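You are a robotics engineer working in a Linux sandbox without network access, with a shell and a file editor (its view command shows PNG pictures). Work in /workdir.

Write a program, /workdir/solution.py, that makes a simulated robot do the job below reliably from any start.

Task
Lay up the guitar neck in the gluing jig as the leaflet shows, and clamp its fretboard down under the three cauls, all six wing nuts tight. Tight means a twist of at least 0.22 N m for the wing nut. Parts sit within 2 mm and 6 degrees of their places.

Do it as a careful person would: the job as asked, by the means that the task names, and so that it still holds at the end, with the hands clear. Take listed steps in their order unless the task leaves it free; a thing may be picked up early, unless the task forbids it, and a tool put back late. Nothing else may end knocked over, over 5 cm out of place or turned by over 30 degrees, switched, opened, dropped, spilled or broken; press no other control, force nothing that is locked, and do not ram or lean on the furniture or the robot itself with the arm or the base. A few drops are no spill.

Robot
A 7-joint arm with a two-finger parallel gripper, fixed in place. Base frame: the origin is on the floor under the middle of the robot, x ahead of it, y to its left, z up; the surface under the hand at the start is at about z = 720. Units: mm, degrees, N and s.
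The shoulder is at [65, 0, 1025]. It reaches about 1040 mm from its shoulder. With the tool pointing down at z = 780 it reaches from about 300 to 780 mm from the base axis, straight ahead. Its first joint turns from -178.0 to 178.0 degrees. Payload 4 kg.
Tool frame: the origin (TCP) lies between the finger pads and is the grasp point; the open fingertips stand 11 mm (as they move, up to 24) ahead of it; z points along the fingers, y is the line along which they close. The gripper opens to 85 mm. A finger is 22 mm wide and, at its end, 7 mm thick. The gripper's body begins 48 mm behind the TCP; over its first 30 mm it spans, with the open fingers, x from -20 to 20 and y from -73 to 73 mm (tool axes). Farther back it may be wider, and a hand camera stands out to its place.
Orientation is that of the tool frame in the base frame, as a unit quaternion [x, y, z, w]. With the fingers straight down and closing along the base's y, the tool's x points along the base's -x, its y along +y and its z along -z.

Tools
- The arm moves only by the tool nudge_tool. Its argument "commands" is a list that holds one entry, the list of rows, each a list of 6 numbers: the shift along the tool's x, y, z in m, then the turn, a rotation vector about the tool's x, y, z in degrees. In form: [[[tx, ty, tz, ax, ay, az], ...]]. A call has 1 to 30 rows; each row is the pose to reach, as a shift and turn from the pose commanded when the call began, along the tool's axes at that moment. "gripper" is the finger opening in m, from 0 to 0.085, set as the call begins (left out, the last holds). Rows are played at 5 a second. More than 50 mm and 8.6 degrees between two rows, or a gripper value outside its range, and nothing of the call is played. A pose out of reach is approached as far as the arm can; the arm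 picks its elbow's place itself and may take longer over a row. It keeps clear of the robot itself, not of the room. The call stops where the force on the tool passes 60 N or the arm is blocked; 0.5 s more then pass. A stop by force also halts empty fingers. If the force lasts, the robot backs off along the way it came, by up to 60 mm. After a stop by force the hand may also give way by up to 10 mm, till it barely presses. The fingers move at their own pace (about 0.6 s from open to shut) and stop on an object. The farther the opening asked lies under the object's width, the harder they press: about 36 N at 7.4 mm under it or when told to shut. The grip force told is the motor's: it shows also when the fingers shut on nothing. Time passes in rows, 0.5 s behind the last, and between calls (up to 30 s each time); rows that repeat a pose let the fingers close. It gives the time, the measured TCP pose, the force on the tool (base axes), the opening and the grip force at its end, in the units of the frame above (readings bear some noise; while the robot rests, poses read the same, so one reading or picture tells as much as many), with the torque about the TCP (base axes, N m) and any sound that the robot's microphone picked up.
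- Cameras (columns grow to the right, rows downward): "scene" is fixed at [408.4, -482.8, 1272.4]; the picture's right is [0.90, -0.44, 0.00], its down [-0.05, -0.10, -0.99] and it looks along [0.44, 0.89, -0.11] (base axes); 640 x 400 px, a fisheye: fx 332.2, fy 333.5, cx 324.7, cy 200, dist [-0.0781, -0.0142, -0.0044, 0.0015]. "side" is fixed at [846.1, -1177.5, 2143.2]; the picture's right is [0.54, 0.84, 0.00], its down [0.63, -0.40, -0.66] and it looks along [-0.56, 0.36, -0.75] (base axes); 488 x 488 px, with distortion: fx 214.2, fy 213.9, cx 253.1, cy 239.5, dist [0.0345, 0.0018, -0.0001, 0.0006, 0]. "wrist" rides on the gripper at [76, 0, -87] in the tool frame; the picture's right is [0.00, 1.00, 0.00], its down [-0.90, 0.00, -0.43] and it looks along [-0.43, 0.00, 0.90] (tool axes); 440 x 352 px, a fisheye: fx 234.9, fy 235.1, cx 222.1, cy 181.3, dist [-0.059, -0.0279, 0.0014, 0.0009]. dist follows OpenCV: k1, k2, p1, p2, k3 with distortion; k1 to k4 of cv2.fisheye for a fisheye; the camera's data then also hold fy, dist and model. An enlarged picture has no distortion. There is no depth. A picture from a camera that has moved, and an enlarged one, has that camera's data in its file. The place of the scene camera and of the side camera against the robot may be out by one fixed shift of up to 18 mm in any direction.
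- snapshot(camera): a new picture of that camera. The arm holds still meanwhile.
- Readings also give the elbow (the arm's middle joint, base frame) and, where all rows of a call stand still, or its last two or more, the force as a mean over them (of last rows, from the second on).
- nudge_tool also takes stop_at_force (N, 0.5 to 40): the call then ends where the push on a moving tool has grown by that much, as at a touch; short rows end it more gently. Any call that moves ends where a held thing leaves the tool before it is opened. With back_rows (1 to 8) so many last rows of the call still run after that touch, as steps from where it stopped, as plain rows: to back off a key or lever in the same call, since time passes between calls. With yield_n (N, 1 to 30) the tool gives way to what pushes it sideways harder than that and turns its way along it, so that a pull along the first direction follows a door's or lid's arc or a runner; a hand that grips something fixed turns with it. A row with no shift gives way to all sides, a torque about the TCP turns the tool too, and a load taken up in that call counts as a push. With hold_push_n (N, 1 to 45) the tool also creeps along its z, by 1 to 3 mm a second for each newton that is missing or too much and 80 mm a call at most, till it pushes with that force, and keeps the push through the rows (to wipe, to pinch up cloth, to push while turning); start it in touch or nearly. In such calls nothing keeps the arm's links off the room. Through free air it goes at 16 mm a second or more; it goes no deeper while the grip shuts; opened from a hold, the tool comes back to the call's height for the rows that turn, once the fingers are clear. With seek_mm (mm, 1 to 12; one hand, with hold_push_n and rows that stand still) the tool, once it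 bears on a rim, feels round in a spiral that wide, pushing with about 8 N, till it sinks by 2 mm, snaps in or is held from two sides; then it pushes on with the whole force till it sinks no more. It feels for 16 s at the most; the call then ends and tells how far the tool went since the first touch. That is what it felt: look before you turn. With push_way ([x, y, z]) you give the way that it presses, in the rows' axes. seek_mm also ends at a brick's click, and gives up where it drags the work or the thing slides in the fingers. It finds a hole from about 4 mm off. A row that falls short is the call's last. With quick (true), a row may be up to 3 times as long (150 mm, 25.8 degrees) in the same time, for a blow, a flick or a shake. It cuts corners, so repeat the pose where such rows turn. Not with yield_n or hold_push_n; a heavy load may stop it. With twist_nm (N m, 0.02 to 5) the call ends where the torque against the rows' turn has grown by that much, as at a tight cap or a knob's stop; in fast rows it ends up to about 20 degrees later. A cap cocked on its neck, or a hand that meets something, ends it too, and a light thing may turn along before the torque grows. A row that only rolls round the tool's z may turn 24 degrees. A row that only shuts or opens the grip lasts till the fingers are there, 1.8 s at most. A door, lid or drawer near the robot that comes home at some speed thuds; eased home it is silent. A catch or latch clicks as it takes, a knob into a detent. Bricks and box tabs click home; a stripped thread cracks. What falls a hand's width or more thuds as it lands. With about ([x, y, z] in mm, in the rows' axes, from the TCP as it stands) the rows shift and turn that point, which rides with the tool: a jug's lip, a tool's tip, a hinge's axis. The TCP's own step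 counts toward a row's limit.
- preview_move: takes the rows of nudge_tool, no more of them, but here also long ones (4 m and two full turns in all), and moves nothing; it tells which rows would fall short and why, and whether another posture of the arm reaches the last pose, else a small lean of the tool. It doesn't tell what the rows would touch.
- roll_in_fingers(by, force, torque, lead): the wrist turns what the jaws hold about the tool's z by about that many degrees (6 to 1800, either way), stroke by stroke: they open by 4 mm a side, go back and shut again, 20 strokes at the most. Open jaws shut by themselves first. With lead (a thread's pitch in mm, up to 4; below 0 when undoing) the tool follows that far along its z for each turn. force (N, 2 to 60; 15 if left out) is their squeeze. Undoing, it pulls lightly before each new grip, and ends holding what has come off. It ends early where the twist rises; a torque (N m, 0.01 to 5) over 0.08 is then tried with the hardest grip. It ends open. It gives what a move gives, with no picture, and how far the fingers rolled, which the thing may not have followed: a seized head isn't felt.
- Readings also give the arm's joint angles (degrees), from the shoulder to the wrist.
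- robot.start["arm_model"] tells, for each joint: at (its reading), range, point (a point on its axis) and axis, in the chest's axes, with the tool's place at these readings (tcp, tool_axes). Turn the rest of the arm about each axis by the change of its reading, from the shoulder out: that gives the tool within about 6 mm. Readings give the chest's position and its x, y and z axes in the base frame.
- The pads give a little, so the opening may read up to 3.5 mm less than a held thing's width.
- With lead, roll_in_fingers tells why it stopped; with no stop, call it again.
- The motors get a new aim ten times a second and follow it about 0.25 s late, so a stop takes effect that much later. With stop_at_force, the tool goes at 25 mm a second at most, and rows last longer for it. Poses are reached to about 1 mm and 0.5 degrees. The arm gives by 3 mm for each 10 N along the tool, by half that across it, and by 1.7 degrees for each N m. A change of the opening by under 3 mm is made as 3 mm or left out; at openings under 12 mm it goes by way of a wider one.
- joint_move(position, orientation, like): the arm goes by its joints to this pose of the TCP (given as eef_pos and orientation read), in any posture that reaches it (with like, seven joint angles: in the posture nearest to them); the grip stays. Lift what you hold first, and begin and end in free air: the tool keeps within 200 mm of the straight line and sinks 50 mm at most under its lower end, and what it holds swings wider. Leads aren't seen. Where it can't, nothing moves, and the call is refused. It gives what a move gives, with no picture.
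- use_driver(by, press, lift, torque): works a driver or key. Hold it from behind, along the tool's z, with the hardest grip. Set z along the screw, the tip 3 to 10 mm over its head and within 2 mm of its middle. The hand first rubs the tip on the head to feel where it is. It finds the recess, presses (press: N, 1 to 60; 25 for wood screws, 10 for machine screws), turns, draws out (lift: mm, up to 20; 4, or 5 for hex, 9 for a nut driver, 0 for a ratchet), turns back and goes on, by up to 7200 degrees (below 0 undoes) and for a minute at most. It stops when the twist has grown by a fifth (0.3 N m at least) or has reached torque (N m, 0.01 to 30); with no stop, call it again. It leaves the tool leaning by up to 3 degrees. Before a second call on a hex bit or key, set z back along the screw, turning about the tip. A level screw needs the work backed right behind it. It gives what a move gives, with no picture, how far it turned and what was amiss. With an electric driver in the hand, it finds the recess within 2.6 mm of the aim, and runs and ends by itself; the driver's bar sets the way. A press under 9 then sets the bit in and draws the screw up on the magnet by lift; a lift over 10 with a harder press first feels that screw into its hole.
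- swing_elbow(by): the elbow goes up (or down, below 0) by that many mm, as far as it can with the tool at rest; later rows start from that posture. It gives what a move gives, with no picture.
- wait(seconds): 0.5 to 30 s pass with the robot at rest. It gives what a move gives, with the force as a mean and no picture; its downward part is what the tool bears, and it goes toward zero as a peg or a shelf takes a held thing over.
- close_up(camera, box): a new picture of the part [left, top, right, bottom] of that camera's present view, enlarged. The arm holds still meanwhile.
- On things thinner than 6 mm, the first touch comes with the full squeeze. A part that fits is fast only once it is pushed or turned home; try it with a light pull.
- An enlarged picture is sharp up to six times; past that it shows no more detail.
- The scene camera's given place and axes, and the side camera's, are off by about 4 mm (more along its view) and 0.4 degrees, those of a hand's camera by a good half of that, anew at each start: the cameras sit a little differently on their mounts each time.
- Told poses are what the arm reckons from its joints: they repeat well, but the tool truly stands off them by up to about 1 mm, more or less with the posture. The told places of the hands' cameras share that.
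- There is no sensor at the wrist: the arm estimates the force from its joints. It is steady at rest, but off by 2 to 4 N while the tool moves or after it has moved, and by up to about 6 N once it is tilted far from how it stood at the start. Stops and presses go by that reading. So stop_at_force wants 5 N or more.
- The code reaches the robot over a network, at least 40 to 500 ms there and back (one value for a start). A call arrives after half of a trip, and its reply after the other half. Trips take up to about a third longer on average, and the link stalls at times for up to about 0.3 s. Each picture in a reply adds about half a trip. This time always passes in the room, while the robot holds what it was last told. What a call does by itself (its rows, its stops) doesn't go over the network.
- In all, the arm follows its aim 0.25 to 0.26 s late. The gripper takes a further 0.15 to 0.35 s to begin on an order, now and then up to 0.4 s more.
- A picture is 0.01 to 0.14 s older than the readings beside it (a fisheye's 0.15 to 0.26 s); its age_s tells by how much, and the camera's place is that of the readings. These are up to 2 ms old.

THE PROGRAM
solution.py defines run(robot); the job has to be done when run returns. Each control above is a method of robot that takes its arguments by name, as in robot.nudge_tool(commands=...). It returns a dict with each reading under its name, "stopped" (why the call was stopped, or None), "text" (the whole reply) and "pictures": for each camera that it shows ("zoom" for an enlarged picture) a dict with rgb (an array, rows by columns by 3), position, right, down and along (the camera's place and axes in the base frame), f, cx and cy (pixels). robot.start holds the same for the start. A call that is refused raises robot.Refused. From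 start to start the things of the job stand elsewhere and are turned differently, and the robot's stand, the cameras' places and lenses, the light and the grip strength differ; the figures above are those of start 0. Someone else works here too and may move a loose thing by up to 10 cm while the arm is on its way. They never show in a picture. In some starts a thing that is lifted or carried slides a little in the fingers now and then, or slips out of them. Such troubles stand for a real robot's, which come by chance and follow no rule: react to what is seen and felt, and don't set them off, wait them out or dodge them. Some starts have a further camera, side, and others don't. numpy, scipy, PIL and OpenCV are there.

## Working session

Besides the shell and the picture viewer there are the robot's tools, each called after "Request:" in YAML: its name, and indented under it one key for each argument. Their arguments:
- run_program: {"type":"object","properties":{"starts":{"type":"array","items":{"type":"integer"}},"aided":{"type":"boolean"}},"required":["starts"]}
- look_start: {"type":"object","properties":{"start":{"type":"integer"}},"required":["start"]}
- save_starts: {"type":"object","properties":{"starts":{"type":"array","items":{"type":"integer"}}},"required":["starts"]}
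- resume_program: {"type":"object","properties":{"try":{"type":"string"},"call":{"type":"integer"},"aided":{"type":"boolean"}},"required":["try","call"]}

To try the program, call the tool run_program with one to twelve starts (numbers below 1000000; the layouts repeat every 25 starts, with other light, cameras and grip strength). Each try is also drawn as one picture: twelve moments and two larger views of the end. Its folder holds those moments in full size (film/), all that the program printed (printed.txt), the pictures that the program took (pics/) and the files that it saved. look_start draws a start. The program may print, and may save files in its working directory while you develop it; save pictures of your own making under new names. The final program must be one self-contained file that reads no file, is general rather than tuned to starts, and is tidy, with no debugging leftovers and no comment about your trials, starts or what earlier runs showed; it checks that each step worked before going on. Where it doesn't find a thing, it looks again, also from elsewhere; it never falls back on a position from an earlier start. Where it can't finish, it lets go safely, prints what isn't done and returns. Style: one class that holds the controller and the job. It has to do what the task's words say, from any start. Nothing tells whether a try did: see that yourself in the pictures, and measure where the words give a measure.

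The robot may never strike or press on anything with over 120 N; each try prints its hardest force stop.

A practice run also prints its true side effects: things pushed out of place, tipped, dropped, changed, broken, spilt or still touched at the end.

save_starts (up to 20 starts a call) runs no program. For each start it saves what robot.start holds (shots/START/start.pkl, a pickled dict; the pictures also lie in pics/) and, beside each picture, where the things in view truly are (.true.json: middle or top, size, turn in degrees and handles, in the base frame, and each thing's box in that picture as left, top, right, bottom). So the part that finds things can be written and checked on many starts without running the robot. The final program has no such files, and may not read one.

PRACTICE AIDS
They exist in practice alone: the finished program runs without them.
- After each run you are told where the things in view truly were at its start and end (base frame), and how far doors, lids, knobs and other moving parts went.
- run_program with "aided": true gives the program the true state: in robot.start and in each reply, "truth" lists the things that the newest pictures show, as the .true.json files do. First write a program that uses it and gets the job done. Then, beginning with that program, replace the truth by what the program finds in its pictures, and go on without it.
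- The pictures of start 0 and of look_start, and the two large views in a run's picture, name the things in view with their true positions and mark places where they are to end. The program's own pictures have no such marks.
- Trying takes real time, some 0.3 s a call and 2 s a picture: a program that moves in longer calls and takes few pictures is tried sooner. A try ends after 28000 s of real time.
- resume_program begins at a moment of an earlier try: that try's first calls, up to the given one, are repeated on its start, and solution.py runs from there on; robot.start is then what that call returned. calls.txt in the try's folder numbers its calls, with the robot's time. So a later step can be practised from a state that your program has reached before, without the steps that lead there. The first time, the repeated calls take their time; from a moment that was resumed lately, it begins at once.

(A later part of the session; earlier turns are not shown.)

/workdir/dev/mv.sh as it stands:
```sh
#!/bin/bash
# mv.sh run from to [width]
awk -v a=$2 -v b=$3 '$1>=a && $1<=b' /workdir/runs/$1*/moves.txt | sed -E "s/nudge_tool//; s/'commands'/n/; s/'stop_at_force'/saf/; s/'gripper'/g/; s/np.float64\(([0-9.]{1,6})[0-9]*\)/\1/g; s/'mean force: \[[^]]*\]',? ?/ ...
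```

Request:
run_program:
  starts: [0,1,2,3,4,5,6,7,8,9,10,11]
  aided: true

```text
start 0: the program ran to its end; ended at 3428 s after 1626 calls; force stops 0; side effects: none; picture: runs/026_start0/film.png
truly, at the start (base frame, mm): truss rod middle [316.0, 358.0, 733.0], turned -45.0 degrees; carbon strip middle [340.0, 382.0, 733.0], turned -45.0 degrees; carbon strip middle [364.0, 407.0, 733.0], turned -45.0 degrees; slotted fretboard middle [277.0, 319.0, 731.0], turned -45.0 degrees; bone nut middle [574.0, 91.0, 726.0], turned -114.0 degrees; cork-faced caul middle [554.0, 14.0, 729.0], turned 42.0 degrees; cork-faced caul middle [536.0, 155.0, 729.0], turned -26.0 degrees; cork-faced caul middle [668.0, 133.0, 729.0], turned 85.0 degrees; wing nut middle [216.0, 589.0, 727.0], turned -43.0 degrees; wing nut middle [186.0, 574.0, 727.0], turned -74.0 degrees; wing nut middle [9.0, 744.0, 727.0], turned -24.0 degrees; wing nut middle [48.0, 678.0, 727.0], turned -17.0 degrees; wing nut middle [-15.0, 605.0, 727.0], turned -32.0 degrees; wing nut middle [137.0, 751.0, 727.0], turned 84.0 degrees
truly, at the end (base frame, mm): truss rod middle [483.0, 424.0, 755.0], turned -45.0 degrees; carbon strip middle [482.0, 404.0, 755.0], turned -45.0 degrees; carbon strip middle [502.0, 425.0, 755.0], turned -45.0 degrees; slotted fretboard middle [491.0, 416.0, 763.0], turned -45.0 degrees; bone nut middle [326.0, 580.0, 763.0], turned -45.0 degrees; cork-faced caul middle [605.0, 302.0, 775.0], turned 135.0 degrees; cork-faced caul middle [484.0, 422.0, 775.0], turned -45.0 degrees; cork-faced caul middle [365.0, 542.0, 775.0], turned 134.0 degrees; wing nut middle [311.0, 355.0, 726.0], turned 15.0 degrees; wing nut middle [398.0, 575.0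, 795.0], turned -171.0 degrees; wing nut middle [452.0, 388.0, 795.0], turned -53.0 degrees; wing nut middle [518.0, 455.0, 795.0], turned 32.0 degrees; wing nut middle [332.0, 508.0, 795.0], turned -35.0 degrees; wing nut middle [137.0, 751.0, 727.0], turned 84.0 degrees; leaflet middle [576.0, 630.0, 853.0], turned -41.0 degrees
truly, parts that move: tool box lid turns from 0 (shut) to 105 (open) degrees: -0 at the start, -0 to -0 on the way, -0 at the end; right tool box catch turns from 0 (shut) to 100 (open) degrees: -0 at the start, -0 to -0 on the way, -0 at the end
[75] the carbon strip slipped out of the fingers.
[228] the caul slipped out of the fingers.
[667] the wing nut slipped out of the fingers.
[803] the wing nut does not come to lie well.
[939] the wing nut does not come to lie well.
[1075] the wing nut does not come to lie well.
[1211] the wing nut does not come to lie well.
[1347] the wing nut does not come to lie well.
[1483] the wing nut does not come to lie well.
[1619] the wing nut does not come to lie well.
[1622] Not done: a wing nut, a wing nut, tightening a pair of wing nuts, chec

start 1: the program ran to its end; ended at 2382 s after 1010 calls; force stops 0; side effects: none; picture: runs/026_start1/film.png
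truly, at the start (base frame, mm): truss rod middle [352.0, 394.0, 733.0], turned -45.0 degrees; carbon strip middle [376.0, 418.0, 733.0], turned -45.0 degrees; carbon strip middle [400.0, 442.0, 733.0], turned -45.0 degrees; slotted fretboard middle [312.0, 354.0, 731.0], turned -45.0 degrees; bone nut middle [545.0, 199.0, 726.0], turned 89.0 degrees; cork-faced caul middle [667.0, 92.0, 729.0], turned -44.0 degrees; cork-faced caul middle [575.0, 142.0, 729.0], turned 141.0 degrees; cork-faced caul middle [632.0, 126.0, 729.0], turned -49.0 degrees; wing nut middle [86.0, 553.0, 728.0], turned -146.0 degrees; wing nut middle [321.0, 541.0, 728.0], turned -57.0 degrees; wing nut middle [211.0, 802.0, 727.0], turned 9.0 degrees; wing nut middle [82.0, 715.0, 727.0], turned -61.0 degrees; wing nut middle [134.0, 627.0, 729.0], turned -20.0 degrees; wing nut middle [154.0, 716.0, 727.0], turned 176.0 degrees
truly, at the end (base frame, mm): truss rod middle [518.0, 459.0, 755.0], turned -45.0 degrees; carbon strip middle [517.0, 440.0, 755.0], turned -45.0 degrees; carbon strip middle [537.0, 460.0, 755.0], turned -45.0 degrees; slotted fretboard middle [526.0, 451.0, 763.0], turned -45.0 degrees; bone nut middle [361.0, 614.0, 763.0], turned 135.0 degrees; cork-faced caul middle [641.0, 336.0, 775.0], turned -45.0 degrees; cork-faced caul middle [521.0, 457.0, 775.0], turned 135.0 degrees; cork-faced caul middle [401.0, 577.0, 775.0], turned -45.0 degrees; wing nut middle [434.0, 610.0, 795.0], turned 132.0 degrees; wing nut middle [607.0, 303.0, 795.0], turned -56.0 degrees; wing nut middle [674.0, 370.0, 795.0], turned 53.0 degrees; wing nut middle [554.0, 490.0, 795.0], turned 145.0 degrees; wing nut middle [487.0, 423.0, 795.0], turned 32.0 degrees; wing nut middle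 [367.0, 544.0, 795.0], turned -4.0 degrees
truly, parts that move: tool box lid turns from 0 (shut) to 105 (open) degrees: -0 at the start, -0 to -0 on the way, -0 at the end; right tool box catch turns from 0 (shut) to 100 (open) degrees: -0 at the start, -0 to -0 on the way, -0 at the end
[51] the fingers did not shut on the truss rod.
[287] the wing nut slipped out of the fingers.
[838] the fingers did not shut on the wing nut.
[1006] The neck is laid up, and all six wing nuts are tight.

start 2: the program ran to its end; ended at 3262 s after 1398 calls; force stops 0; side effects: none; picture: runs/026_start2/film.png
truly, at the start (base frame, mm): truss rod middle [281.0, 394.0, 733.0], turned -45.0 degrees; carbon strip middle [305.0, 418.0, 733.0], turned -45.0 degrees; carbon strip middle [329.0, 442.0, 733.0], turned -45.0 degrees; slotted fretboard middle [241.0, 354.0, 731.0], turned -45.0 degrees; bone nut middle [542.0, 137.0, 726.0], turned 142.0 degrees; cork-faced caul middle [466.0, 209.0, 729.0], turned 128.0 degrees; cork-faced caul middle [494.0, 166.0, 729.0], turned -50.0 degrees; cork-faced caul middle [735.0, 274.0, 729.0], turned -99.0 degrees; wing nut middle [-79.0, 738.0, 727.0], turned 168.0 degrees; wing nut middle [155.0, 609.0, 727.0], turned 28.0 degrees; wing nut middle [129.0, 668.0, 727.0], turned 2.0 degrees; wing nut middle [98.0, 588.0, 727.0], turned 153.0 degrees; wing nut middle [-14.0, 702.0, 727.0], turned -148.0 degrees; wing nut middle [89.0, 763.0, 727.0], turned -99.0 degrees
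truly, at the end (base frame, mm): truss rod middle [447.0, 459.0, 755.0], turned -45.0 degrees; carbon strip middle [447.0, 440.0, 755.0], turned -45.0 degrees; carbon strip middle [467.0, 459.0, 755.0], turned -45.0 degrees; slotted fretboard middle [455.0, 451.0, 763.0], turned -45.0 degrees; bone nut middle [290.0, 614.0, 763.0], turned 135.0 degrees; cork-faced caul middle [449.0, 456.0, 775.0], turned 135.0 degrees; cork-faced caul middle [329.0, 577.0, 775.0], turned -45.0 degrees; cork-faced caul middle [570.0, 337.0, 775.0], turned -45.0 degrees; wing nut middle [296.0, 544.0, 795.0], turned 9.0 degrees; wing nut middle [363.0, 610.0, 795.0], turned 64.0 degrees; wing nut middle [483.0, 490.0, 795.0], turned 52.0 degrees; wing nut middle [537.0, 303.0, 795.0], turned -178.0 degrees; wing nut middle [417.0, 423.0, 795.0], turned 167.0 degrees; wing nut middle [603.0, 370.0, 795.0], turned -29.0 degrees; leaflet middle [565.0, 616.0, 853.0], turned -46.0 degrees
truly, parts that move: tool box lid turns from 0 (shut) to 105 (open) degrees: -0 at the start, -0 to -0 on the way, -0 at the end
[95] the carbon strip slipped out of the fingers.
[335] the fingers did not shut on the wing nut.
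[369] the fingers did not shut on the wing nut.
[407] the wing nut slipped out of the fingers.
[488] the wing nut slipped out of the fingers.
[684] the arm did not reach its goal.
[729] the wing nut slipped out of the fingers.
[1050] the wing nut does not come to lie well.
[1184] the wing nut slipped out of the fingers.
[1394] The neck is laid up, and all six wing nuts are tight.

start 3: the program ran to its end; ended at 1134 s after 519 calls; force stops 0; side effects: none; picture: runs/026_start3/film.png
truly, at the start (base frame, mm): truss rod middle [477.0, 180.0, 733.0], turned -90.0 degrees; carbon strip middle [511.0, 180.0, 733.0], turned -90.0 degrees; carbon strip middle [545.0, 180.0, 733.0], turned -90.0 degrees; slotted fretboard middle [421.0, 180.0, 731.0], turned -90.0 degrees; bone nut middle [579.0, -186.0, 726.0], turned 22.0 degrees; cork-faced caul middle [473.0, -111.0, 729.0], turned -73.0 degrees; cork-faced caul middle [385.0, -151.0, 729.0], turned 1.0 degrees; cork-faced caul middle [487.0, -247.0, 729.0], turned 59.0 degrees; wing nut middle [559.0, 503.0, 727.0], turned 33.0 degrees; wing nut middle [402.0, 505.0, 729.0], turned -138.0 degrees; wing nut middle [625.0, 594.0, 727.0], turned 105.0 degrees; wing nut middle [418.0, 439.0, 726.0], turned -33.0 degrees; wing nut middle [537.0, 423.0, 727.0], turned 47.0 degrees; wing nut middle [553.0, 627.0, 727.0], turned -63.0 degrees
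truly, at the end (base frame, mm): truss rod middle [641.0, 108.0, 755.0], turned -90.0 degrees; carbon strip middle [511.0, 180.0, 733.0], turned -90.0 degrees; carbon strip middle [545.0, 180.0, 733.0], turned -90.0 degrees; slotted fretboard middle [421.0, 180.0, 731.0], turned -90.0 degrees; bone nut middle [579.0, -186.0, 726.0], turned 22.0 degrees; cork-faced caul middle [473.0, -111.0, 729.0], turned -73.0 degrees; cork-faced caul middle [385.0, -151.0, 729.0], turned 1.0 degrees; cork-faced caul middle [487.0, -247.0, 729.0], turned 59.0 degrees; wing nut middle [559.0, 503.0, 727.0], turned 33.0 degrees; wing nut middle [402.0, 505.0, 729.0], turned -138.0 degrees; wing nut middle [625.0, 594.0, 727.0], turned 105.0 degrees; wing nut middle [418.0, 439.0, 726.0], turned -33.0 degrees; wing nut middle [537.0, 423.0, 727.0], turned 47.0 degrees; wing nut middle [553.0, 627.0, 727.0], turned -63.0 degrees; leaflet middle [866.0, 191.0, 853.0], turned -96.0 degrees
[59] the truss rod slipped out of the fingers.
[125] the fingers did not shut on the truss rod.
[207] no truss rod was found.
[288] no truss rod was found.
[333] the fingers did not shut on the truss rod.
[399] the fingers did not shut on the truss rod.
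[465] the fingers did not shut on the truss rod.
[512] the fingers did not shut on the truss rod.
[515] Not done: the truss rod, a carbon strip, a carbon strip, the fretboard

start 4: the program ran to its end; ended at 3541 s after 1705 calls; force stops 0; side effects: none; picture: runs/026_start4/film.png
truly, at the start (base frame, mm): truss rod middle [427.0, 80.0, 733.0], turned -90.0 degrees; carbon strip middle [461.0, 80.0, 733.0], turned -90.0 degrees; carbon strip middle [495.0, 80.0, 733.0], turned -90.0 degrees; slotted fretboard middle [371.0, 80.0, 731.0], turned -90.0 degrees; bone nut middle [304.0, -70.0, 726.0], turned -174.0 degrees; cork-faced caul middle [444.0, -190.0, 729.0], turned -100.0 degrees; cork-faced caul middle [672.0, -303.0, 729.0], turned 113.0 degrees; cork-faced caul middle [477.0, -332.0, 729.0], turned 143.0 degrees; wing nut middle [357.0, 472.0, 727.0], turned -168.0 degrees; wing nut middle [570.0, 468.0, 727.0], turned -109.0 degrees; wing nut middle [313.0, 280.0, 727.0], turned -79.0 degrees; wing nut middle [494.0, 415.0, 727.0], turned -99.0 degrees; wing nut middle [388.0, 526.0, 727.0], turned 156.0 degrees; wing nut middle [462.0, 526.0, 727.0], turned -104.0 degrees
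truly, at the end (base frame, mm): truss rod middle [591.0, 8.0, 755.0], turned -90.0 degrees; carbon strip middle [577.0, -4.0, 755.0], turned -90.0 degrees; carbon strip middle [605.0, -5.0, 755.0], turned -90.0 degrees; slotted fretboard middle [591.0, -3.0, 763.0], turned -90.0 degrees; bone nut middle [591.0, 230.0, 763.0], turned -90.0 degrees; cork-faced caul middle [592.0, 4.0, 775.0], turned -90.0 degrees; cork-faced caul middle [592.0, -166.0, 775.0], turned 90.0 degrees; cork-faced caul middle [591.0, 174.0, 775.0], turned 90.0 degrees; wing nut middle [489.0, 127.0, 727.0], turned -162.0 degrees; wing nut middle [544.0, 5.0, 795.0], turned 144.0 degrees; wing nut middle [422.0, 80.0, 726.0], turned 149.0 degrees; wing nut middle [544.0, 175.0, 795.0], turned 159.0 degrees; wing nut middle [638.0, 175.0, 795.0], turned -67.0 degrees; wing nut middle [638.0, 5.0, 795.0], turned 149.0 degrees; leaflet middle [812.0, 82.0, 853.0], turned -101.0 degrees
truly, parts that move: tool box lid turns from 0 (shut) to 105 (open) degrees: -0 at the start, -0 to -0 on the way, -0 at the end
[270] the wing nut slipped out of the fingers.
[754] the wing nut does not come to lie well.
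[889] the wing nut does not come to lie well.
[1023] the wing nut does not come to lie well.
[1158] the wing nut does not come to lie well.
[1293] the wing nut does not come to lie well.
[1428] the wing nut does not come to lie well.
[1563] the wing nut does not come to lie well.
[1698] the wing nut does not come to lie well.
[1701] Not done: a wing nut, a wing nut, tightening a pair of wing nuts, chec

start 5: the program ran to its end; ended at 1900 s after 725 calls; force stops 0; side effects: none; picture: runs/026_start5/film.png
truly, at the start (base frame, mm): truss rod middle [493.0, 252.0, 733.0], turned -45.0 degrees; carbon strip middle [517.0, 276.0, 733.0], turned -45.0 degrees; carbon strip middle [541.0, 300.0, 733.0], turned -45.0 degrees; slotted fretboard middle [453.0, 213.0, 731.0], turned -45.0 degrees; bone nut middle [757.0, -25.0, 726.0], turned -78.0 degrees; cork-faced caul middle [694.0, 46.0, 729.0], turned -45.0 degrees; cork-faced caul middle [710.0, 6.0, 729.0], turned -45.0 degrees; cork-faced caul middle [659.0, -69.0, 729.0], turned 43.0 degrees; wing nut middle [270.0, 524.0, 731.0], turned 122.0 degrees; wing nut middle [319.0, 638.0, 727.0], turned 96.0 degrees; wing nut middle [116.0, 503.0, 727.0], turned 45.0 degrees; wing nut middle [245.0, 579.0, 727.0], turned 117.0 degrees; wing nut middle [366.0, 458.0, 727.0], turned -169.0 degrees; wing nut middle [314.0, 556.0, 727.0], turned 69.0 degrees
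truly, at the end (base frame, mm): truss rod middle [659.0, 318.0, 755.0], turned -45.0 degrees; carbon strip middle [659.0, 298.0, 755.0], turned -45.0 degrees; carbon strip middle [679.0, 318.0, 755.0], turned -45.0 degrees; slotted fretboard middle [668.0, 310.0, 763.0], turned -45.0 degrees; bone nut middle [503.0, 475.0, 763.0], turned -45.0 degrees; cork-faced caul middle [663.0, 316.0, 775.0], turned -45.0 degrees; cork-faced caul middle [782.0, 195.0, 775.0], turned -45.0 degrees; cork-faced caul middle [542.0, 436.0, 775.0], turned 135.0 degrees; wing nut middle [815.0, 228.0, 795.0], turned -114.0 degrees; wing nut middle [749.0, 162.0, 795.0], turned -134.0 degrees; wing nut middle [629.0, 282.0, 795.0], turned -46.0 degrees; wing nut middle [508.0, 402.0, 795.0], turned 159.0 degrees; wing nut middle [575.0, 469.0, 795.0], turned 145.0 degrees; wing nut middle [695.0, 348.0, 795.0], turned 36.0 degrees; leaflet middle [755.0, 497.0, 853.0], turned -46.0 degrees
truly, parts that move: tool box lid turns from 0 (shut) to 105 (open) degrees: -0 at the start, -0 to -0 on the way, -0 at the end; right tool box catch turns from 0 (shut) to 100 (open) degrees: -0 at the start, -0 to -0 on the way, -0 at the end
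[721] The neck is laid up, and all six wing nuts are tight.

start 6: the program ran to its end; ended at 4167 s after 1761 calls; force stops 0; side effects: none; picture: runs/026_start6/film.png
truly, at the start (base frame, mm): truss rod middle [316.0, 359.0, 733.0], turned -45.0 degrees; carbon strip middle [340.0, 383.0, 733.0], turned -45.0 degrees; carbon strip middle [364.0, 407.0, 733.0], turned -45.0 degrees; slotted fretboard middle [276.0, 319.0, 731.0], turned -45.0 degrees; bone nut middle [594.0, -15.0, 726.0], turned -17.0 degrees; cork-faced caul middle [505.0, 61.0, 729.0], turned -179.0 degrees; cork-faced caul middle [587.0, 150.0, 729.0], turned -46.0 degrees; cork-faced caul middle [711.0, 146.0, 729.0], turned -96.0 degrees; wing nut middle [130.0, 568.0, 729.0], turned -92.0 degrees; wing nut middle [147.0, 774.0, 727.0], turned 109.0 degrees; wing nut middle [-5.0, 615.0, 727.0], turned 122.0 degrees; wing nut middle [89.0, 600.0, 728.0], turned 21.0 degrees; wing nut middle [46.0, 709.0, 727.0], turned 27.0 degrees; leaflet middle [608.0, 599.0, 853.0], turned -50.0 degrees
truly, at the end (base frame, mm): truss rod middle [482.0, 424.0, 755.0], turned -45.0 degrees; carbon strip middle [482.0, 405.0, 755.0], turned -45.0 degrees; carbon strip middle [502.0, 425.0, 755.0], turned -45.0 degrees; slotted fretboard middle [491.0, 416.0, 763.0], turned -45.0 degrees; bone nut middle [326.0, 581.0, 763.0], turned -45.0 degrees; cork-faced caul middle [605.0, 302.0, 775.0], turned 135.0 degrees; cork-faced caul middle [364.0, 542.0, 775.0], turned -45.0 degrees; cork-faced caul middle [485.0, 422.0, 775.0], turned -45.0 degrees; wing nut middle [398.0, 575.0, 795.0], turned -22.0 degrees; wing nut middle [452.0, 388.0, 795.0], turned -175.0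 degrees; wing nut middle [312.0, 355.0, 726.0], turned 15.0 degrees; wing nut middle [332.0, 508.0, 795.0], turned 17.0 degrees; wing nut middle [639.0, 334.0, 798.0], turned 143.0 degrees; wing nut middle [518.0, 455.0, 795.0], turned 16.0 degrees; leaflet middle [608.0, 599.0, 853.0], turned -50.0 degrees
truly, parts that move: tool box lid turns from 0 (shut) to 105 (open) degrees: -0 at the start, -0 to -0 on the way, -0 at the end; right tool box catch turns from 0 (shut) to 100 (open) degrees: -0 at the start, -0 to -0 on the way, -0 at the end
[600] the fingers did not shut on the wing nut.
[802] the wing nut does not come to lie well.
[938] the wing nut does not come to lie well.
[1074] the wing nut does not come to lie well.
[1210] the wing nut does not come to lie well.
[1346] the wing nut does not come to lie well.
[1482] the wing nut does not come to lie well.
[1618] the wing nut does not come to lie well.
[1754] the wing nut does not come to lie well.
[1757] Not done: a wing nut, tightening a pair of wing nuts, checking a pair

start 7: the program ran to its end; ended at 2885 s after 1207 calls; force stops 0; side effects: none; picture: runs/026_start7/film.png
truly, at the start (base frame, mm): truss rod middle [493.0, 182.0, 733.0], turned -45.0 degrees; carbon strip middle [517.0, 206.0, 733.0], turned -45.0 degrees; carbon strip middle [485.0, 30.0, 725.0], turned -42.0 degrees; slotted fretboard middle [453.0, 142.0, 731.0], turned -45.0 degrees; bone nut middle [868.0, -34.0, 726.0], turned 4.0 degrees; cork-faced caul middle [747.0, 30.0, 729.0], turned -143.0 degrees; cork-faced caul middle [710.0, -66.0, 729.0], turned -46.0 degrees; cork-faced caul middle [784.0, -97.0, 729.0], turned -45.0 degrees; wing nut middle [204.0, 318.0, 727.0], turned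 -106.0 degrees; wing nut middle [163.0, 539.0, 727.0], turned 37.0 degrees; wing nut middle [345.0, 414.0, 727.0], turned 55.0 degrees; wing nut middle [116.0, 508.0, 727.0], turned 36.0 degrees; wing nut middle [379.0, 609.0, 727.0], turned -107.0 degrees; wing nut middle [88.0, 434.0, 727.0], turned -28.0 degrees
truly, at the end (base frame, mm): truss rod middle [659.0, 247.0, 755.0], turned -45.0 degrees; carbon strip middle [678.0, 248.0, 755.0], turned -45.0 degrees; carbon strip middle [659.0, 227.0, 755.0], turned -45.0 degrees; slotted fretboard middle [668.0, 239.0, 763.0], turned -45.0 degrees; bone nut middle [503.0, 403.0, 763.0], turned 135.0 degrees; cork-faced caul middle [662.0, 244.0, 775.0], turned -45.0 degrees; cork-faced caul middle [542.0, 365.0, 775.0], turned -45.0 degrees; cork-faced caul middle [782.0, 124.0, 775.0], turned -45.0 degrees; wing nut middle [815.0, 158.0, 795.0], turned 82.0 degrees; wing nut middle [508.0, 332.0, 795.0], turned -6.0 degrees; wing nut middle [749.0, 91.0, 795.0], turned 102.0 degrees; wing nut middle [695.0, 278.0, 795.0], turned 127.0 degrees; wing nut middle [629.0, 211.0, 795.0], turned 127.0 degrees; wing nut middle [575.0, 398.0, 795.0], turned 151.0 degrees; leaflet middle [810.0, 390.0, 853.0], turned -45.0 degrees
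truly, parts that move: tool box lid turns from 0 (shut) to 105 (open) degrees: -0 at the start, -0 to -0 on the way, -0 at the end
[51] the fingers did not shut on the truss rod.
[507] the wing nut does not come to lie well.
[611] the wing nut does not come to lie well.
[985] the wing nut does not come to lie well.
[1168] the fingers slid off a wing nut.
[1170] the hand was held back as it rose.
[1203] The neck is laid up, and all six wing nuts are tight.

start 8: the program ran to its end; ended at 1560 s after 635 calls; force stops 0; side effects: none; picture: runs/026_start8/film.png
truly, at the start (base frame, mm): truss rod middle [477.0, 130.0, 733.0], turned -90.0 degrees; carbon strip middle [511.0, 130.0, 733.0], turned -90.0 degrees; carbon strip middle [545.0, 130.0, 733.0], turned -90.0 degrees; slotted fretboard middle [421.0, 130.0, 731.0], turned -90.0 degrees; bone nut middle [572.0, 78.0, 726.0], turned 167.0 degrees; cork-faced caul middle [500.0, -170.0, 729.0], turned 77.0 degrees; cork-faced caul middle [426.0, -280.0, 729.0], turned -169.0 degrees; cork-faced caul middle [568.0, -270.0, 729.0], turned 78.0 degrees; wing nut middle [527.0, 357.0, 727.0], turned 47.0 degrees; wing nut middle [398.0, 443.0, 727.0], turned 93.0 degrees; wing nut middle [574.0, 593.0, 727.0], turned -78.0 degrees; wing nut middle [516.0, 562.0, 727.0], turned -17.0 degrees; wing nut middle [353.0, 374.0, 727.0], turned 93.0 degrees; wing nut middle [590.0, 496.0, 727.0], turned -132.0 degrees
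truly, at the end (base frame, mm): truss rod middle [641.0, 57.0, 755.0], turned -90.0 degrees; carbon strip middle [511.0, 130.0, 733.0], turned -90.0 degrees; carbon strip middle [545.0, 130.0, 733.0], turned -90.0 degrees; slotted fretboard middle [421.0, 130.0, 731.0], turned -90.0 degrees; bone nut middle [572.0, 78.0, 726.0], turned 167.0 degrees; cork-faced caul middle [500.0, -170.0, 729.0], turned 77.0 degrees; cork-faced caul middle [426.0, -280.0, 729.0], turned -169.0 degrees; cork-faced caul middle [568.0, -270.0, 729.0], turned 78.0 degrees; wing nut middle [527.0, 357.0, 727.0], turned 47.0 degrees; wing nut middle [398.0, 443.0, 727.0], turned 93.0 degrees; wing nut middle [574.0, 593.0, 727.0], turned -78.0 degrees; wing nut middle [516.0, 562.0, 727.0], turned -17.0 degrees; wing nut middle [590.0, 496.0, 727.0], turned -132.0 degrees; leaflet middle [859.0, 159.0, 853.0], turned -99.0 degrees
[57] the truss rod slipped out of the fingers.
[140] no truss rod was found.
[222] no truss rod was found.
[304] no truss rod was found.
[385] no truss rod was found.
[467] no truss rod was found.
[549] no truss rod was found.
[630] no truss rod was found.
[631] Not done: the truss rod, a carbon strip, a carbon strip, the fretboard

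start 9: the program ran to its end; ended at 900 s after 367 calls; force stops 0; side effects: none; picture: runs/026_start9/film.png
truly, at the start (base frame, mm): truss rod middle [477.0, 180.0, 733.0], turned -90.0 degrees; carbon strip middle [511.0, 180.0, 733.0], turned -90.0 degrees; carbon strip middle [545.0, 180.0, 733.0], turned -90.0 degrees; slotted fretboard middle [421.0, 180.0, 731.0], turned -90.0 degrees; bone nut middle [399.0, -147.0, 726.0], turned -165.0 degrees; cork-faced caul middle [496.0, -93.0, 729.0], turned -104.0 degrees; cork-faced caul middle [488.0, -190.0, 729.0], turned -111.0 degrees; cork-faced caul middle [519.0, -272.0, 729.0], turned 106.0 degrees; wing nut middle [470.0, 643.0, 727.0], turned -164.0 degrees; wing nut middle [559.0, 483.0, 727.0], turned 159.0 degrees; wing nut middle [423.0, 487.0, 728.0], turned 75.0 degrees; wing nut middle [348.0, 420.0, 727.0], turned -67.0 degrees; wing nut middle [386.0, 601.0, 727.0], turned -130.0 degrees; wing nut middle [621.0, 593.0, 727.0], turned 127.0 degrees
truly, at the end (base frame, mm): truss rod middle [641.0, 109.0, 755.0], turned -90.0 degrees; carbon strip middle [511.0, 180.0, 733.0], turned -90.0 degrees; carbon strip middle [545.0, 180.0, 733.0], turned -90.0 degrees; slotted fretboard middle [421.0, 180.0, 731.0], turned -90.0 degrees; bone nut middle [399.0, -147.0, 726.0], turned -165.0 degrees; cork-faced caul middle [496.0, -93.0, 729.0], turned -104.0 degrees; cork-faced caul middle [488.0, -190.0, 729.0], turned -111.0 degrees; cork-faced caul middle [519.0, -272.0, 729.0], turned 106.0 degrees; wing nut middle [470.0, 643.0, 727.0], turned -164.0 degrees; wing nut middle [559.0, 483.0, 727.0], turned 159.0 degrees; wing nut middle [423.0, 487.0, 728.0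], turned 75.0 degrees; wing nut middle [348.0, 420.0, 727.0], turned -67.0 degrees; wing nut middle [386.0, 601.0, 727.0], turned -130.0 degrees; wing nut middle [621.0, 593.0, 727.0], turned 127.0 degrees; leaflet middle [837.0, 91.0, 853.0], turned -87.0 degrees
[57] the truss rod slipped out of the fingers.
[123] the fingers did not shut on the truss rod.
[149] the fingers did not shut on the truss rod.
[195] the fingers did not shut on the truss rod.
[221] the fingers did not shut on the truss rod.
[267] the fingers did not shut on the truss rod.
[293] the fingers did not shut on the truss rod.
[360] the fingers did not shut on the truss rod.
[363] Not done: the truss rod, a carbon strip, a carbon strip, the fretboard

start 10: the program ran to its end; ended at 2173 s after 827 calls; force stops 0; side effects: none; picture: runs/026_start10/film.png
truly, at the start (base frame, mm): truss rod middle [316.0, 429.0, 733.0], turned -45.0 degrees; carbon strip middle [340.0, 453.0, 733.0], turned -45.0 degrees; carbon strip middle [364.0, 477.0, 733.0], turned -45.0 degrees; slotted fretboard middle [277.0, 390.0, 731.0], turned -45.0 degrees; bone nut middle [614.0, 227.0, 726.0], turned 18.0 degrees; cork-faced caul middle [494.0, 230.0, 729.0], turned -43.0 degrees; cork-faced caul middle [529.0, 161.0, 729.0], turned -41.0 degrees; cork-faced caul middle [621.0, 110.0, 729.0], turned 4.0 degrees; wing nut middle [101.0, 789.0, 727.0], turned 51.0 degrees; wing nut middle [28.0, 798.0, 727.0], turned -35.0 degrees; wing nut middle [39.0, 563.0, 727.0], turned -8.0 degrees; wing nut middle [109.0, 656.0, 728.0], turned -86.0 degrees; wing nut middle [157.0, 710.0, 727.0], turned 13.0 degrees; wing nut middle [-12.0, 679.0, 727.0], turned -97.0 degrees
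truly, at the end (base frame, mm): truss rod middle [483.0, 495.0, 755.0], turned -45.0 degrees; carbon strip middle [482.0, 475.0, 755.0], turned -45.0 degrees; carbon strip middle [502.0, 494.0, 755.0], turned -45.0 degrees; slotted fretboard middle [491.0, 486.0, 763.0], turned -45.0 degrees; bone nut middle [326.0, 650.0, 763.0], turned -45.0 degrees; cork-faced caul middle [605.0, 372.0, 775.0], turned -45.0 degrees; cork-faced caul middle [484.0, 492.0, 775.0], turned -45.0 degrees; cork-faced caul middle [365.0, 613.0, 775.0], turned -45.0 degrees; wing nut middle [639.0, 405.0, 795.0], turned 61.0 degrees; wing nut middle [452.0, 459.0, 795.0], turned -105.0 degrees; wing nut middle [398.0, 646.0, 795.0], turned 72.0 degrees; wing nut middle [518.0, 525.0, 795.0], turned 84.0 degrees; wing nut middle [572.0, 339.0, 795.0], turned -46.0 degrees; wing nut middle [332.0, 579.0, 795.0], turned 174.0 degrees; leaflet middle [608.0, 650.0, 853.0], turned -49.0 degrees
truly, parts that move: tool box lid turns from 0 (shut) to 105 (open) degrees: -0 at the start, -0 to -0 on the way, -0 at the end; right tool box catch turns from 0 (shut) to 100 (open) degrees: -0 at the start, -0 to -0 on the way, -0 at the end
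[655] the fingers did not shut on the wing nut.
[823] The neck is laid up, and all six wing nuts are tight.

start 11: the program ran to its end; ended at 2022 s after 804 calls; force stops 0; side effects: none; picture: runs/026_start11/film.png
truly, at the start (base frame, mm): truss rod middle [477.0, 130.0, 733.0], turned -90.0 degrees; carbon strip middle [362.0, 398.0, 725.0], turned -89.0 degrees; carbon strip middle [545.0, 130.0, 733.0], turned -90.0 degrees; slotted fretboard middle [421.0, 130.0, 731.0], turned -90.0 degrees; bone nut middle [458.0, -300.0, 726.0], turned -176.0 degrees; cork-faced caul middle [471.0, -169.0, 729.0], turned -116.0 degrees; cork-faced caul middle [404.0, -290.0, 729.0], turned -169.0 degrees; cork-faced caul middle [558.0, -299.0, 729.0], turned 81.0 degrees; wing nut middle [562.0, 619.0, 727.0], turned -67.0 degrees; wing nut middle [487.0, 461.0, 729.0], turned 110.0 degrees; wing nut middle [541.0, 362.0, 727.0], turned -86.0 degrees; wing nut middle [702.0, 533.0, 727.0], turned -52.0 degrees; wing nut middle [408.0, 561.0, 727.0], turned -50.0 degrees; wing nut middle [425.0, 398.0, 727.0], turned 151.0 degrees
truly, at the end (base frame, mm): truss rod middle [641.0, 58.0, 755.0], turned -90.0 degrees; carbon strip middle [655.0, 45.0, 755.0], turned -90.0 degrees; carbon strip middle [627.0, 45.0, 755.0], turned -90.0 degrees; slotted fretboard middle [641.0, 47.0, 763.0], turned -90.0 degrees; bone nut middle [640.0, 280.0, 763.0], turned -90.0 degrees; cork-faced caul middle [642.0, 56.0, 775.0], turned -90.0 degrees; cork-faced caul middle [641.0, -114.0, 775.0], turned -90.0 degrees; cork-faced caul middle [641.0, 226.0, 775.0], turned 90.0 degrees; wing nut middle [594.0, 55.0, 795.0], turned -100.0 degrees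; wing nut middle [688.0, 55.0, 795.0], turned -16.0 degrees; wing nut middle [688.0, 225.0, 795.0], turned 109.0 degrees; wing nut middle [688.0, -115.0, 795.0], turned -32.0 degrees; wing nut middle [594.0, 225.0, 795.0], turned -11.0 degrees; wing nut middle [594.0, -115.0, 795.0], turned -53.0 degrees; leaflet middle [853.0, 152.0, 853.0], turned -89.0 degrees
truly, parts that move: tool box lid turns from 0 (shut) to 105 (open) degrees: -0 at the start, -0 to -0 on the way, -0 at the end; right tool box catch turns from 0 (shut) to 100 (open) degrees: -0 at the start, -0 to -0 on the way, -0 at the end
[800] The neck is laid up, and all six wing nuts are tight.
```

```bash
cd /workdir; for s in 3 8 9; do head -12 runs/026_start$s/log.txt | cut -c1-150; dev/mv.sh 026_start$s 49 60 190; done
```

```text
== measure_up call 29 t=64.3
  [49] settle truss rod at [ -65.5 -164.4   16.9] tilt 2 share 0.91 score 0.83
   along 4 0.74
Trouble: the truss rod slipped out of the fingers.
  [81] settle truss rod at [ 6.9 -0.2 38. ] tilt 0 share 1.00 score 0.82
  [101] settle truss rod at [ 6.4 -0.1 35.7] tilt 0 share 1.00 score 0.83
  [121] settle truss rod at [ 6.8 -0.1 39.5] tilt 0 share 1.00 score 0.82
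Trouble: the fingers did not shut on the truss rod.
  [147] settle truss rod at [ 6.6 -0.2 33.2] tilt 0 share 1.00 score 0.85
  [167] settle truss rod at [ 6.6 -0.1 34.8] tilt 0 share 1.00 score 0.83
  [187] settle truss rod at [ 6.2 -0.2 34.7] tilt 0 share 1.00 score 0.83
  [207] settle truss rod at [ 6.4 -0.1 30.2] tilt 0 share 1.00 score 0.85
50 116.8  {n: 13,g: 0.0202} p [-88.9,-164.5,70.0] F [-0.9,-1.0,2.3] T [0.06,-0.31,0.09] gap 20.3 0.0 [15,44,-23,99,31,48,35]
52 119.3  {n: 6,saf: 12} p [-88.5,-163.7,38.5] F [0.2,-0.4,2.9] T [0.01,-0.01,0.11] gap 20.3 0.0 [16,47,-21,99,32,44,34]
53 120.5  {n: 1,g: 0.0} p [-88.5,-163.6,38.6] F [-0.2,-0.6,2.7] T [0.02,-0.12,0.04] gap 6.1 31.5 [16,47,-21,99,32,44,34]
54 122.0  {n: 4} p [-88.8,-163.6,63.2] F [0.6,-3.1,-2.1] T [0.27,0.06,-0.02] gap 6.1 31.3 [15,45,-22,99,31,47,35]
55 125.3  {n: 13} p [-20.1,0.0,85.3] F [1.3,-0.8,1.3] T [-0.04,0.13,0.2] gap 6.1 31.0 [3,55,-24,69,28,63,58]
57 131.7  {n: 28,saf: 25} p [-20.3,0.2,77.7] F [0.7,-0.7,0.4] T [-0.05,0.08,0.17] gap 6.1 31.1 [3,56,-24,69,28,62,58]
58 133.5  {n: 6,saf: 25} p [-14.0,0.2,77.6] F [0.8,5.2,0.1] T [-0.33,0.04,-0.03] gap 6.1 30.6 [2,56,-24,70,28,62,59]
59 140.1  {n: 28,saf: 25} p [-16.1,0.2,65.5] F [0.7,-0.3,2.6] T [-0.01,0.09,0.1] gap 0.0 25.5 [4,57,-22,69,29,62,57] stopped in row 28: the held thing left the tool; the commanded pose is no
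60 141.3  {n: 1,g: 0.01} p [-16.2,0.3,65.9] F [0.5,0.2,3.1] T [-0.07,0.08,0.07] gap 10.1 0.0 [4,57,-23,69,29,62,57]
== measure_up call 27 t=66.7
  [47] settle truss rod at [ -65.8 -163.9   12.9] tilt 0 share 0.90 score 0.82
   along 4 1.05
Trouble: the truss rod slipped out of the fingers.
  [79] settle truss rod at [ 6.8  0.2 35.8] tilt 0 share 1.00 score 0.79
  [99] settle truss rod at [ 7.   0.4 34. ] tilt 1 share 1.00 score 0.79
  [119] settle truss rod at [ 7.   0.1 33.8] tilt 0 share 1.00 score 0.79
  [140] settle truss rod at [ 7.   0.3 35.8] tilt 0 share 1.00 score 0.79
Trouble: no truss rod was found.
  [160] settle truss rod at [ 7.1  0.1 35.3] tilt 0 share 1.00 score 0.79
  [180] settle truss rod at [ 7.   0.2 33.1] tilt 0 share 1.00 score 0.80
  [200] settle truss rod at [ 7.   0.1 35.5] tilt 0 share 1.00 score 0.79
50 129.3  {n: 6,saf: 12} p [-88.5,-164.0,38.6] F [0.7,-0.6,1.2] T [0.3,-0.11,0.29] gap 19.6 0.0 [20,44,-6,104,18,37,51]
51 130.7  {n: 1,g: 0.0} p [-88.6,-163.9,38.7] F [0.9,-0.5,1.4] T [0.26,-0.09,0.27] gap 5.9 36.0 [20,44,-6,104,18,37,51]
52 132.4  {n: 4} p [-89.2,-163.5,63.1] F [0.1,-0.1,-2.6] T [0.11,0.01,-0.15] gap 5.9 35.4 [19,41,-7,103,18,41,52]
53 136.0  {n: 13} p [-20.9,0.1,86.9] F [0.7,-0.9,-2.1] T [0.32,0.24,-0.05] gap 5.9 35.8 [5,52,-10,72,15,58,71]
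55 143.0  {n: 28,saf: 25} p [-20.7,0.3,77.5] F [1.0,-0.3,-1.2] T [0.28,0.4,-0.08] gap 5.9 35.6 [5,53,-10,72,15,57,70]
56 145.1  {n: 6,saf: 25} p [-13.8,-0.1,78.0] F [0.8,4.5,-1.5] T [-0.01,0.1,0.05] gap 5.9 35.6 [4,52,-10,73,15,57,71]
57 149.6  {n: 28,saf: 25} p [-15.5,-0.2,66.3] F [1.1,-0.1,-0.9] T [-0.14,0.19,-0.04] gap 0.0 29.6 [5,54,-9,73,16,56,70] stopped in row 20: the held thing left the tool; the commanded pose is
58 151.1  {n: 1,g: 0.01} p [-15.4,-0.1,66.2] F [1.2,0.1,-0.7] T [-0.16,0.2,-0.03] gap 9.9 0.0 [5,54,-9,73,16,56,70]
59 153.0  {n: 5} p [-15.2,-0.3,106.9] F [0.4,0.6,-1.0] T [-0.08,-0.11,-0.16] gap 9.9 0.0 [5,50,-10,71,16,61,71]
60 156.9  {n: 15,g: 0.085} p [290.9,-69.7,241.0] F [1.2,-1.2,-1.2] T [0.25,0.2,-0.12] gap 84.7 0.1 [-24,32,6,80,-9,60,33]
== measure_up call 27 t=66.4
  [47] settle truss rod at [ -65.4 -164.4   13.8] tilt 2 share 0.95 score 0.87
   along 4 0.82
Trouble: the truss rod slipped out of the fingers.
  [79] settle truss rod at [ 5.3 -0.1 36.3] tilt 0 share 1.00 score 0.85
  [99] settle truss rod at [ 5.  -0.  37.7] tilt 1 share 1.00 score 0.84
  [119] settle truss rod at [ 5.5 -0.1 37.8] tilt 0 share 1.00 score 0.84
Trouble: the fingers did not shut on the truss rod.
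  [145] settle truss rod at [ 5.2 -0.  40.1] tilt 1 share 1.00 score 0.83
Trouble: the fingers did not shut on the truss rod.
  [171] settle truss rod at [ 5.3 -0.  35. ] tilt 1 share 1.00 score 0.85
  [191] settle truss rod at [ 5.4 -0.  37.5] tilt 0 share 1.00 score 0.84
50 128.9  {n: 6,saf: 12} p [-88.3,-163.9,37.9] F [-0.6,0.1,-1.8] T [-0.13,-0.1,-0.13] gap 20.0 0.1 [17,47,-19,99,31,44,35]
51 130.7  {n: 1,g: 0.0} p [-88.4,-163.7,38.2] F [-0.5,0.1,-1.6] T [-0.12,-0.09,-0.11] gap 6.0 27.9 [17,47,-19,99,31,44,35]
52 132.5  {n: 4} p [-88.7,-163.8,63.2] F [-1.5,0.8,-2.2] T [-0.27,-0.14,-0.17] gap 6.0 27.7 [16,45,-21,99,30,47,36]
53 136.0  {n: 13} p [-20.8,0.3,86.3] F [-1.8,0.2,-1.3] T [-0.19,-0.38,-0.04] gap 6.0 28.1 [4,55,-23,69,26,63,59]
55 142.9  {n: 28,saf: 25} p [-21.0,0.2,76.7] F [-1.0,-0.7,-4.5] T [-0.08,-0.15,-0.14] gap 6.0 28.3 [4,56,-23,69,26,62,59]
56 145.0  {n: 6,saf: 25} p [-13.7,-0.2,77.1] F [0.3,2.7,-2.4] T [0.04,0.0,-0.09] gap 6.0 28.3 [3,55,-23,70,26,61,60]
57 149.7  {n: 28,saf: 25} p [-16.2,-0.9,64.8] F [-0.1,0.2,-0.2] T [-0.12,-0.02,-0.07] gap 0.0 22.5 [4,56,-22,70,27,61,59] stopped in row 21: the held thing left the tool; the commanded pose 
58 151.2  {n: 1,g: 0.01} p [-16.3,-1.0,65.2] F [-1.5,0.5,0.0] T [-0.02,-0.16,-0.05] gap 10.0 0.1 [4,56,-22,70,27,61,59]
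59 153.0  {n: 5} p [-16.6,-0.7,104.9] F [-1.6,-0.9,-3.0] T [0.02,-0.34,-0.11] gap 10.0 0.0 [4,54,-23,68,26,65,60]
60 157.0  {n: 15,g: 0.085} p [290.6,-69.9,241.5] F [-2.3,1.4,-1.7] T [-0.16,-0.33,-0.01] gap 85.2 0.0 [-27,29,-8,84,0,57,21]
```

```bash
cd /workdir; dev/mv.sh 026_start1 45 52 190; dev/mv.sh 026_start7 49 52 190; grep -h "settle truss" runs/026_start{1,7}/log.txt; awk '/\[(6[6-9]|7)[0-9][0-9]*\]/' runs/026_start0/log.txt | grep wing | head -12;  grep wing runs/026_start4/log.txt | sed -n 14,32p
```

```text
46 104.5  {n: 12,g: 0.085} p [123.6,-223.9,129.1] F [-0.5,-0.8,0.0] T [0.19,-0.13,0.08] gap 85.0 0.0 [26,28,1,113,-10,30,36]
48 109.0  {n: 17,g: 0.0202} p [-101.1,-163.9,74.3] F [-0.8,-0.2,0.3] T [0.04,-0.3,-0.01] gap 19.9 0.1 [75,45,30,96,-28,47,-77]
50 111.4  {n: 6,saf: 12} p [-101.1,-162.8,42.5] F [0.3,-0.1,0.5] T [0.11,-0.05,0.05] gap 19.9 0.0 [73,48,28,97,-30,43,-76]
51 112.6  {n: 1,g: 0.0} p [-101.2,-162.8,42.6] F [0.3,0.0,0.5] T [0.11,-0.06,0.06] gap 0.0 21.1 [73,48,28,97,-30,43,-76]
52 113.7  {n: 1,g: 0.01} p [-101.2,-162.8,42.5] F [0.3,0.0,0.5] T [0.1,-0.04,0.04] gap 10.1 0.0 [73,48,28,97,-30,43,-76]
45 109.5  {n: 12,g: 0.085} p [129.7,-222.9,128.2] F [1.0,-0.3,1.1] T [0.02,0.19,-0.01] gap 85.1 0.1 [29,27,-2,115,-8,30,35]
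47 114.6  {n: 18,g: 0.0202} p [-101.2,-164.1,68.8] F [2.5,-0.7,0.2] T [0.12,0.39,-0.04] gap 20.5 0.1 [80,46,29,94,-28,47,-84]
49 117.4  {n: 6,saf: 12} p [-100.9,-164.0,36.9] F [3.1,-1.3,1.3] T [0.14,0.45,-0.1] gap 20.5 0.1 [78,49,27,95,-30,43,-82]
50 118.8  {n: 1,g: 0.0} p [-101.0,-164.0,37.1] F [2.9,-1.2,1.2] T [0.15,0.44,-0.09] gap 5.9 35.1 [78,49,27,95,-30,43,-82]
51 120.3  {n: 4} p [-101.1,-163.9,61.9] F [0.8,0.0,-2.9] T [0.04,0.22,0.02] gap 5.9 35.3 [79,47,28,94,-29,46,-83]
52 123.7  {n: 13} p [-33.9,-0.2,85.2] F [1.9,-0.7,-1.2] T [-0.06,0.4,0.05] gap 5.9 35.2 [61,61,27,55,-28,69,-82]
46 110.3  {n: 12,g: 0.085} p [132.0,-221.9,128.3] F [0.5,1.6,0.8] T [-0.26,0.24,0.06] gap 85.1 0.1 [-7,21,12,127,-24,27,56]
48 114.4  {n: 14,g: 0.0202} p [-89.2,-164.3,66.6] F [-2.2,0.9,-1.1] T [-0.18,-0.21,0.02] gap 20.0 0.0 [27,40,4,104,7,40,61]
50 117.1  {n: 6,saf: 12} p [-88.6,-163.7,34.8] F [-0.5,1.2,0.1] T [-0.22,-0.05,0.09] gap 20.0 0.2 [27,44,4,104,8,35,60]
51 118.4  {n: 1,g: 0.0} p [-88.7,-163.6,34.9] F [-0.3,1.3,0.3] T [-0.28,-0.04,0.07] gap 6.1 36.9 [27,44,4,104,8,35,60]
52 119.8  {n: 4} p [-88.9,-163.4,59.7] F [-1.9,1.5,-3.4] T [-0.31,-0.16,-0.1] gap 6.1 37.1 [26,41,4,104,8,39,60]
50 112.0  {n: 6,saf: 12} p [-100.7,-163.8,45.0] F [0.9,0.5,2.5] T [0.01,0.13,0.08] gap 20.4 0.1 [39,44,21,104,-24,37,-49]
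51 113.2  {n: 1,g: 0.0} p [-100.7,-163.8,45.1] F [0.9,0.4,2.4] T [0.02,0.12,0.07] gap 0.0 27.4 [39,44,21,104,-24,37,-49]
52 114.4  {n: 1,g: 0.01} p [-100.7,-163.8,45.1] F [1.0,0.4,2.3] T [0.03,0.13,0.08] gap 10.0 0.0 [39,44,21,104,-24,37,-49]
  [47] settle truss rod at [ -66.2 -164.    17.7] tilt 0 share 0.91 score 0.83
  [73] settle truss rod at [ -66.1 -163.8   16.4] tilt 0 share 0.90 score 0.83
  [47] settle truss rod at [ -65.8 -164.4   20.9] tilt 0 share 0.91 score 0.85
  [73] settle truss rod at [ -66.  -163.9    8.3] tilt 0 share 0.91 score 0.88
  [661] settle wing nut at [ -86.3 -179.6    5.9] tilt 120 share 1.00 score 0.96
  [689] settle wing nut at [ -82.5 -182.3    6.2] tilt 119 share 1.00 score 0.96
  [697] INHAND wing nut [0.1 0.3 2.2] tilt -1
  [705] settle wing nut at [ -75.4 -170.     5.9] tilt 119 share 1.00 score 0.96
  [722] settle wing nut at [ -74.7 -170.8    6.2] tilt 119 share 0.99 score 0.95
  [738] settle wing nut at [ -75.4 -170.4    6.1] tilt 120 share 1.00 score 0.96
  [754] settle wing nut at [ -74.8 -170.4    6.4] tilt 119 share 1.00 score 0.96
  [770] settle wing nut at [ -74.8 -169.8    6.5] tilt 119 share 0.99 score 0.96
  [787] settle wing nut at [ -75.  -169.7    6. ] tilt 119 share 1.00 score 0.96
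  [390] settle wing nut at [ -66.  -164.7   10.4] tilt 1 share 0.93 score 0.75
  [474] settle wing nut at [-520.8 -128.9    8.1] tilt 91 share 0.97 score 0.95
  [490] settle wing nut at [ -71.7 -169.6    4. ] tilt 120 share 0.29 score 0.39
  [490] settle wing nut at [ -67.9 -166.8   11.5] tilt 2 share 0.97 score 0.77
  [542] settle wing nut at [-463.1  -20.8    7.1] tilt 90 share 0.94 score 0.95
  [551] INHAND wing nut [ 1.2 -0.1 -0.8] tilt -10
  [560] settle wing nut at [ -71.6 -167.1    9.2] tilt 2 share 0.76 score 0.71
  [560] settle wing nut at [ -71.6 -167.     9.2] tilt 2 share 0.76 score 0.71
  [640] settle wing nut at [-275.2 -277.6    8.4] tilt 91 share 0.93 score 0.95
  [649] INHAND wing nut [-0.6  1.2  2.6] tilt 0
  [658] settle wing nut at [ -76.3 -168.7    7.6] tilt 119 share 1.00 score 0.96
  [674] settle wing nut at [ -75.8 -168.8    7. ] tilt 119 share 1.00 score 0.96
  [690] settle wing nut at [ -75.3 -168.5    7.1] tilt 119 share 1.00 score 0.95
  [706] settle wing nut at [ -75.9 -168.8    6.6] tilt 119 share 1.00 score 0.96
  [714] INHAND wing nut [-1.3  1.6  2.5] tilt -1
  [722] settle wing nut at [ -75.8 -169.2    6.8] tilt 119 share 1.00 score 0.96
  [738] settle wing nut at [ -76.  -168.3    7.4] tilt 119 share 1.00 score 0.96
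  [746] INHAND wing nut [-2.1  1.7  2.6] tilt -2
  [754] settle wing nut at [ -76.  -168.     7.5] tilt 119 share 1.00 score 0.96
```

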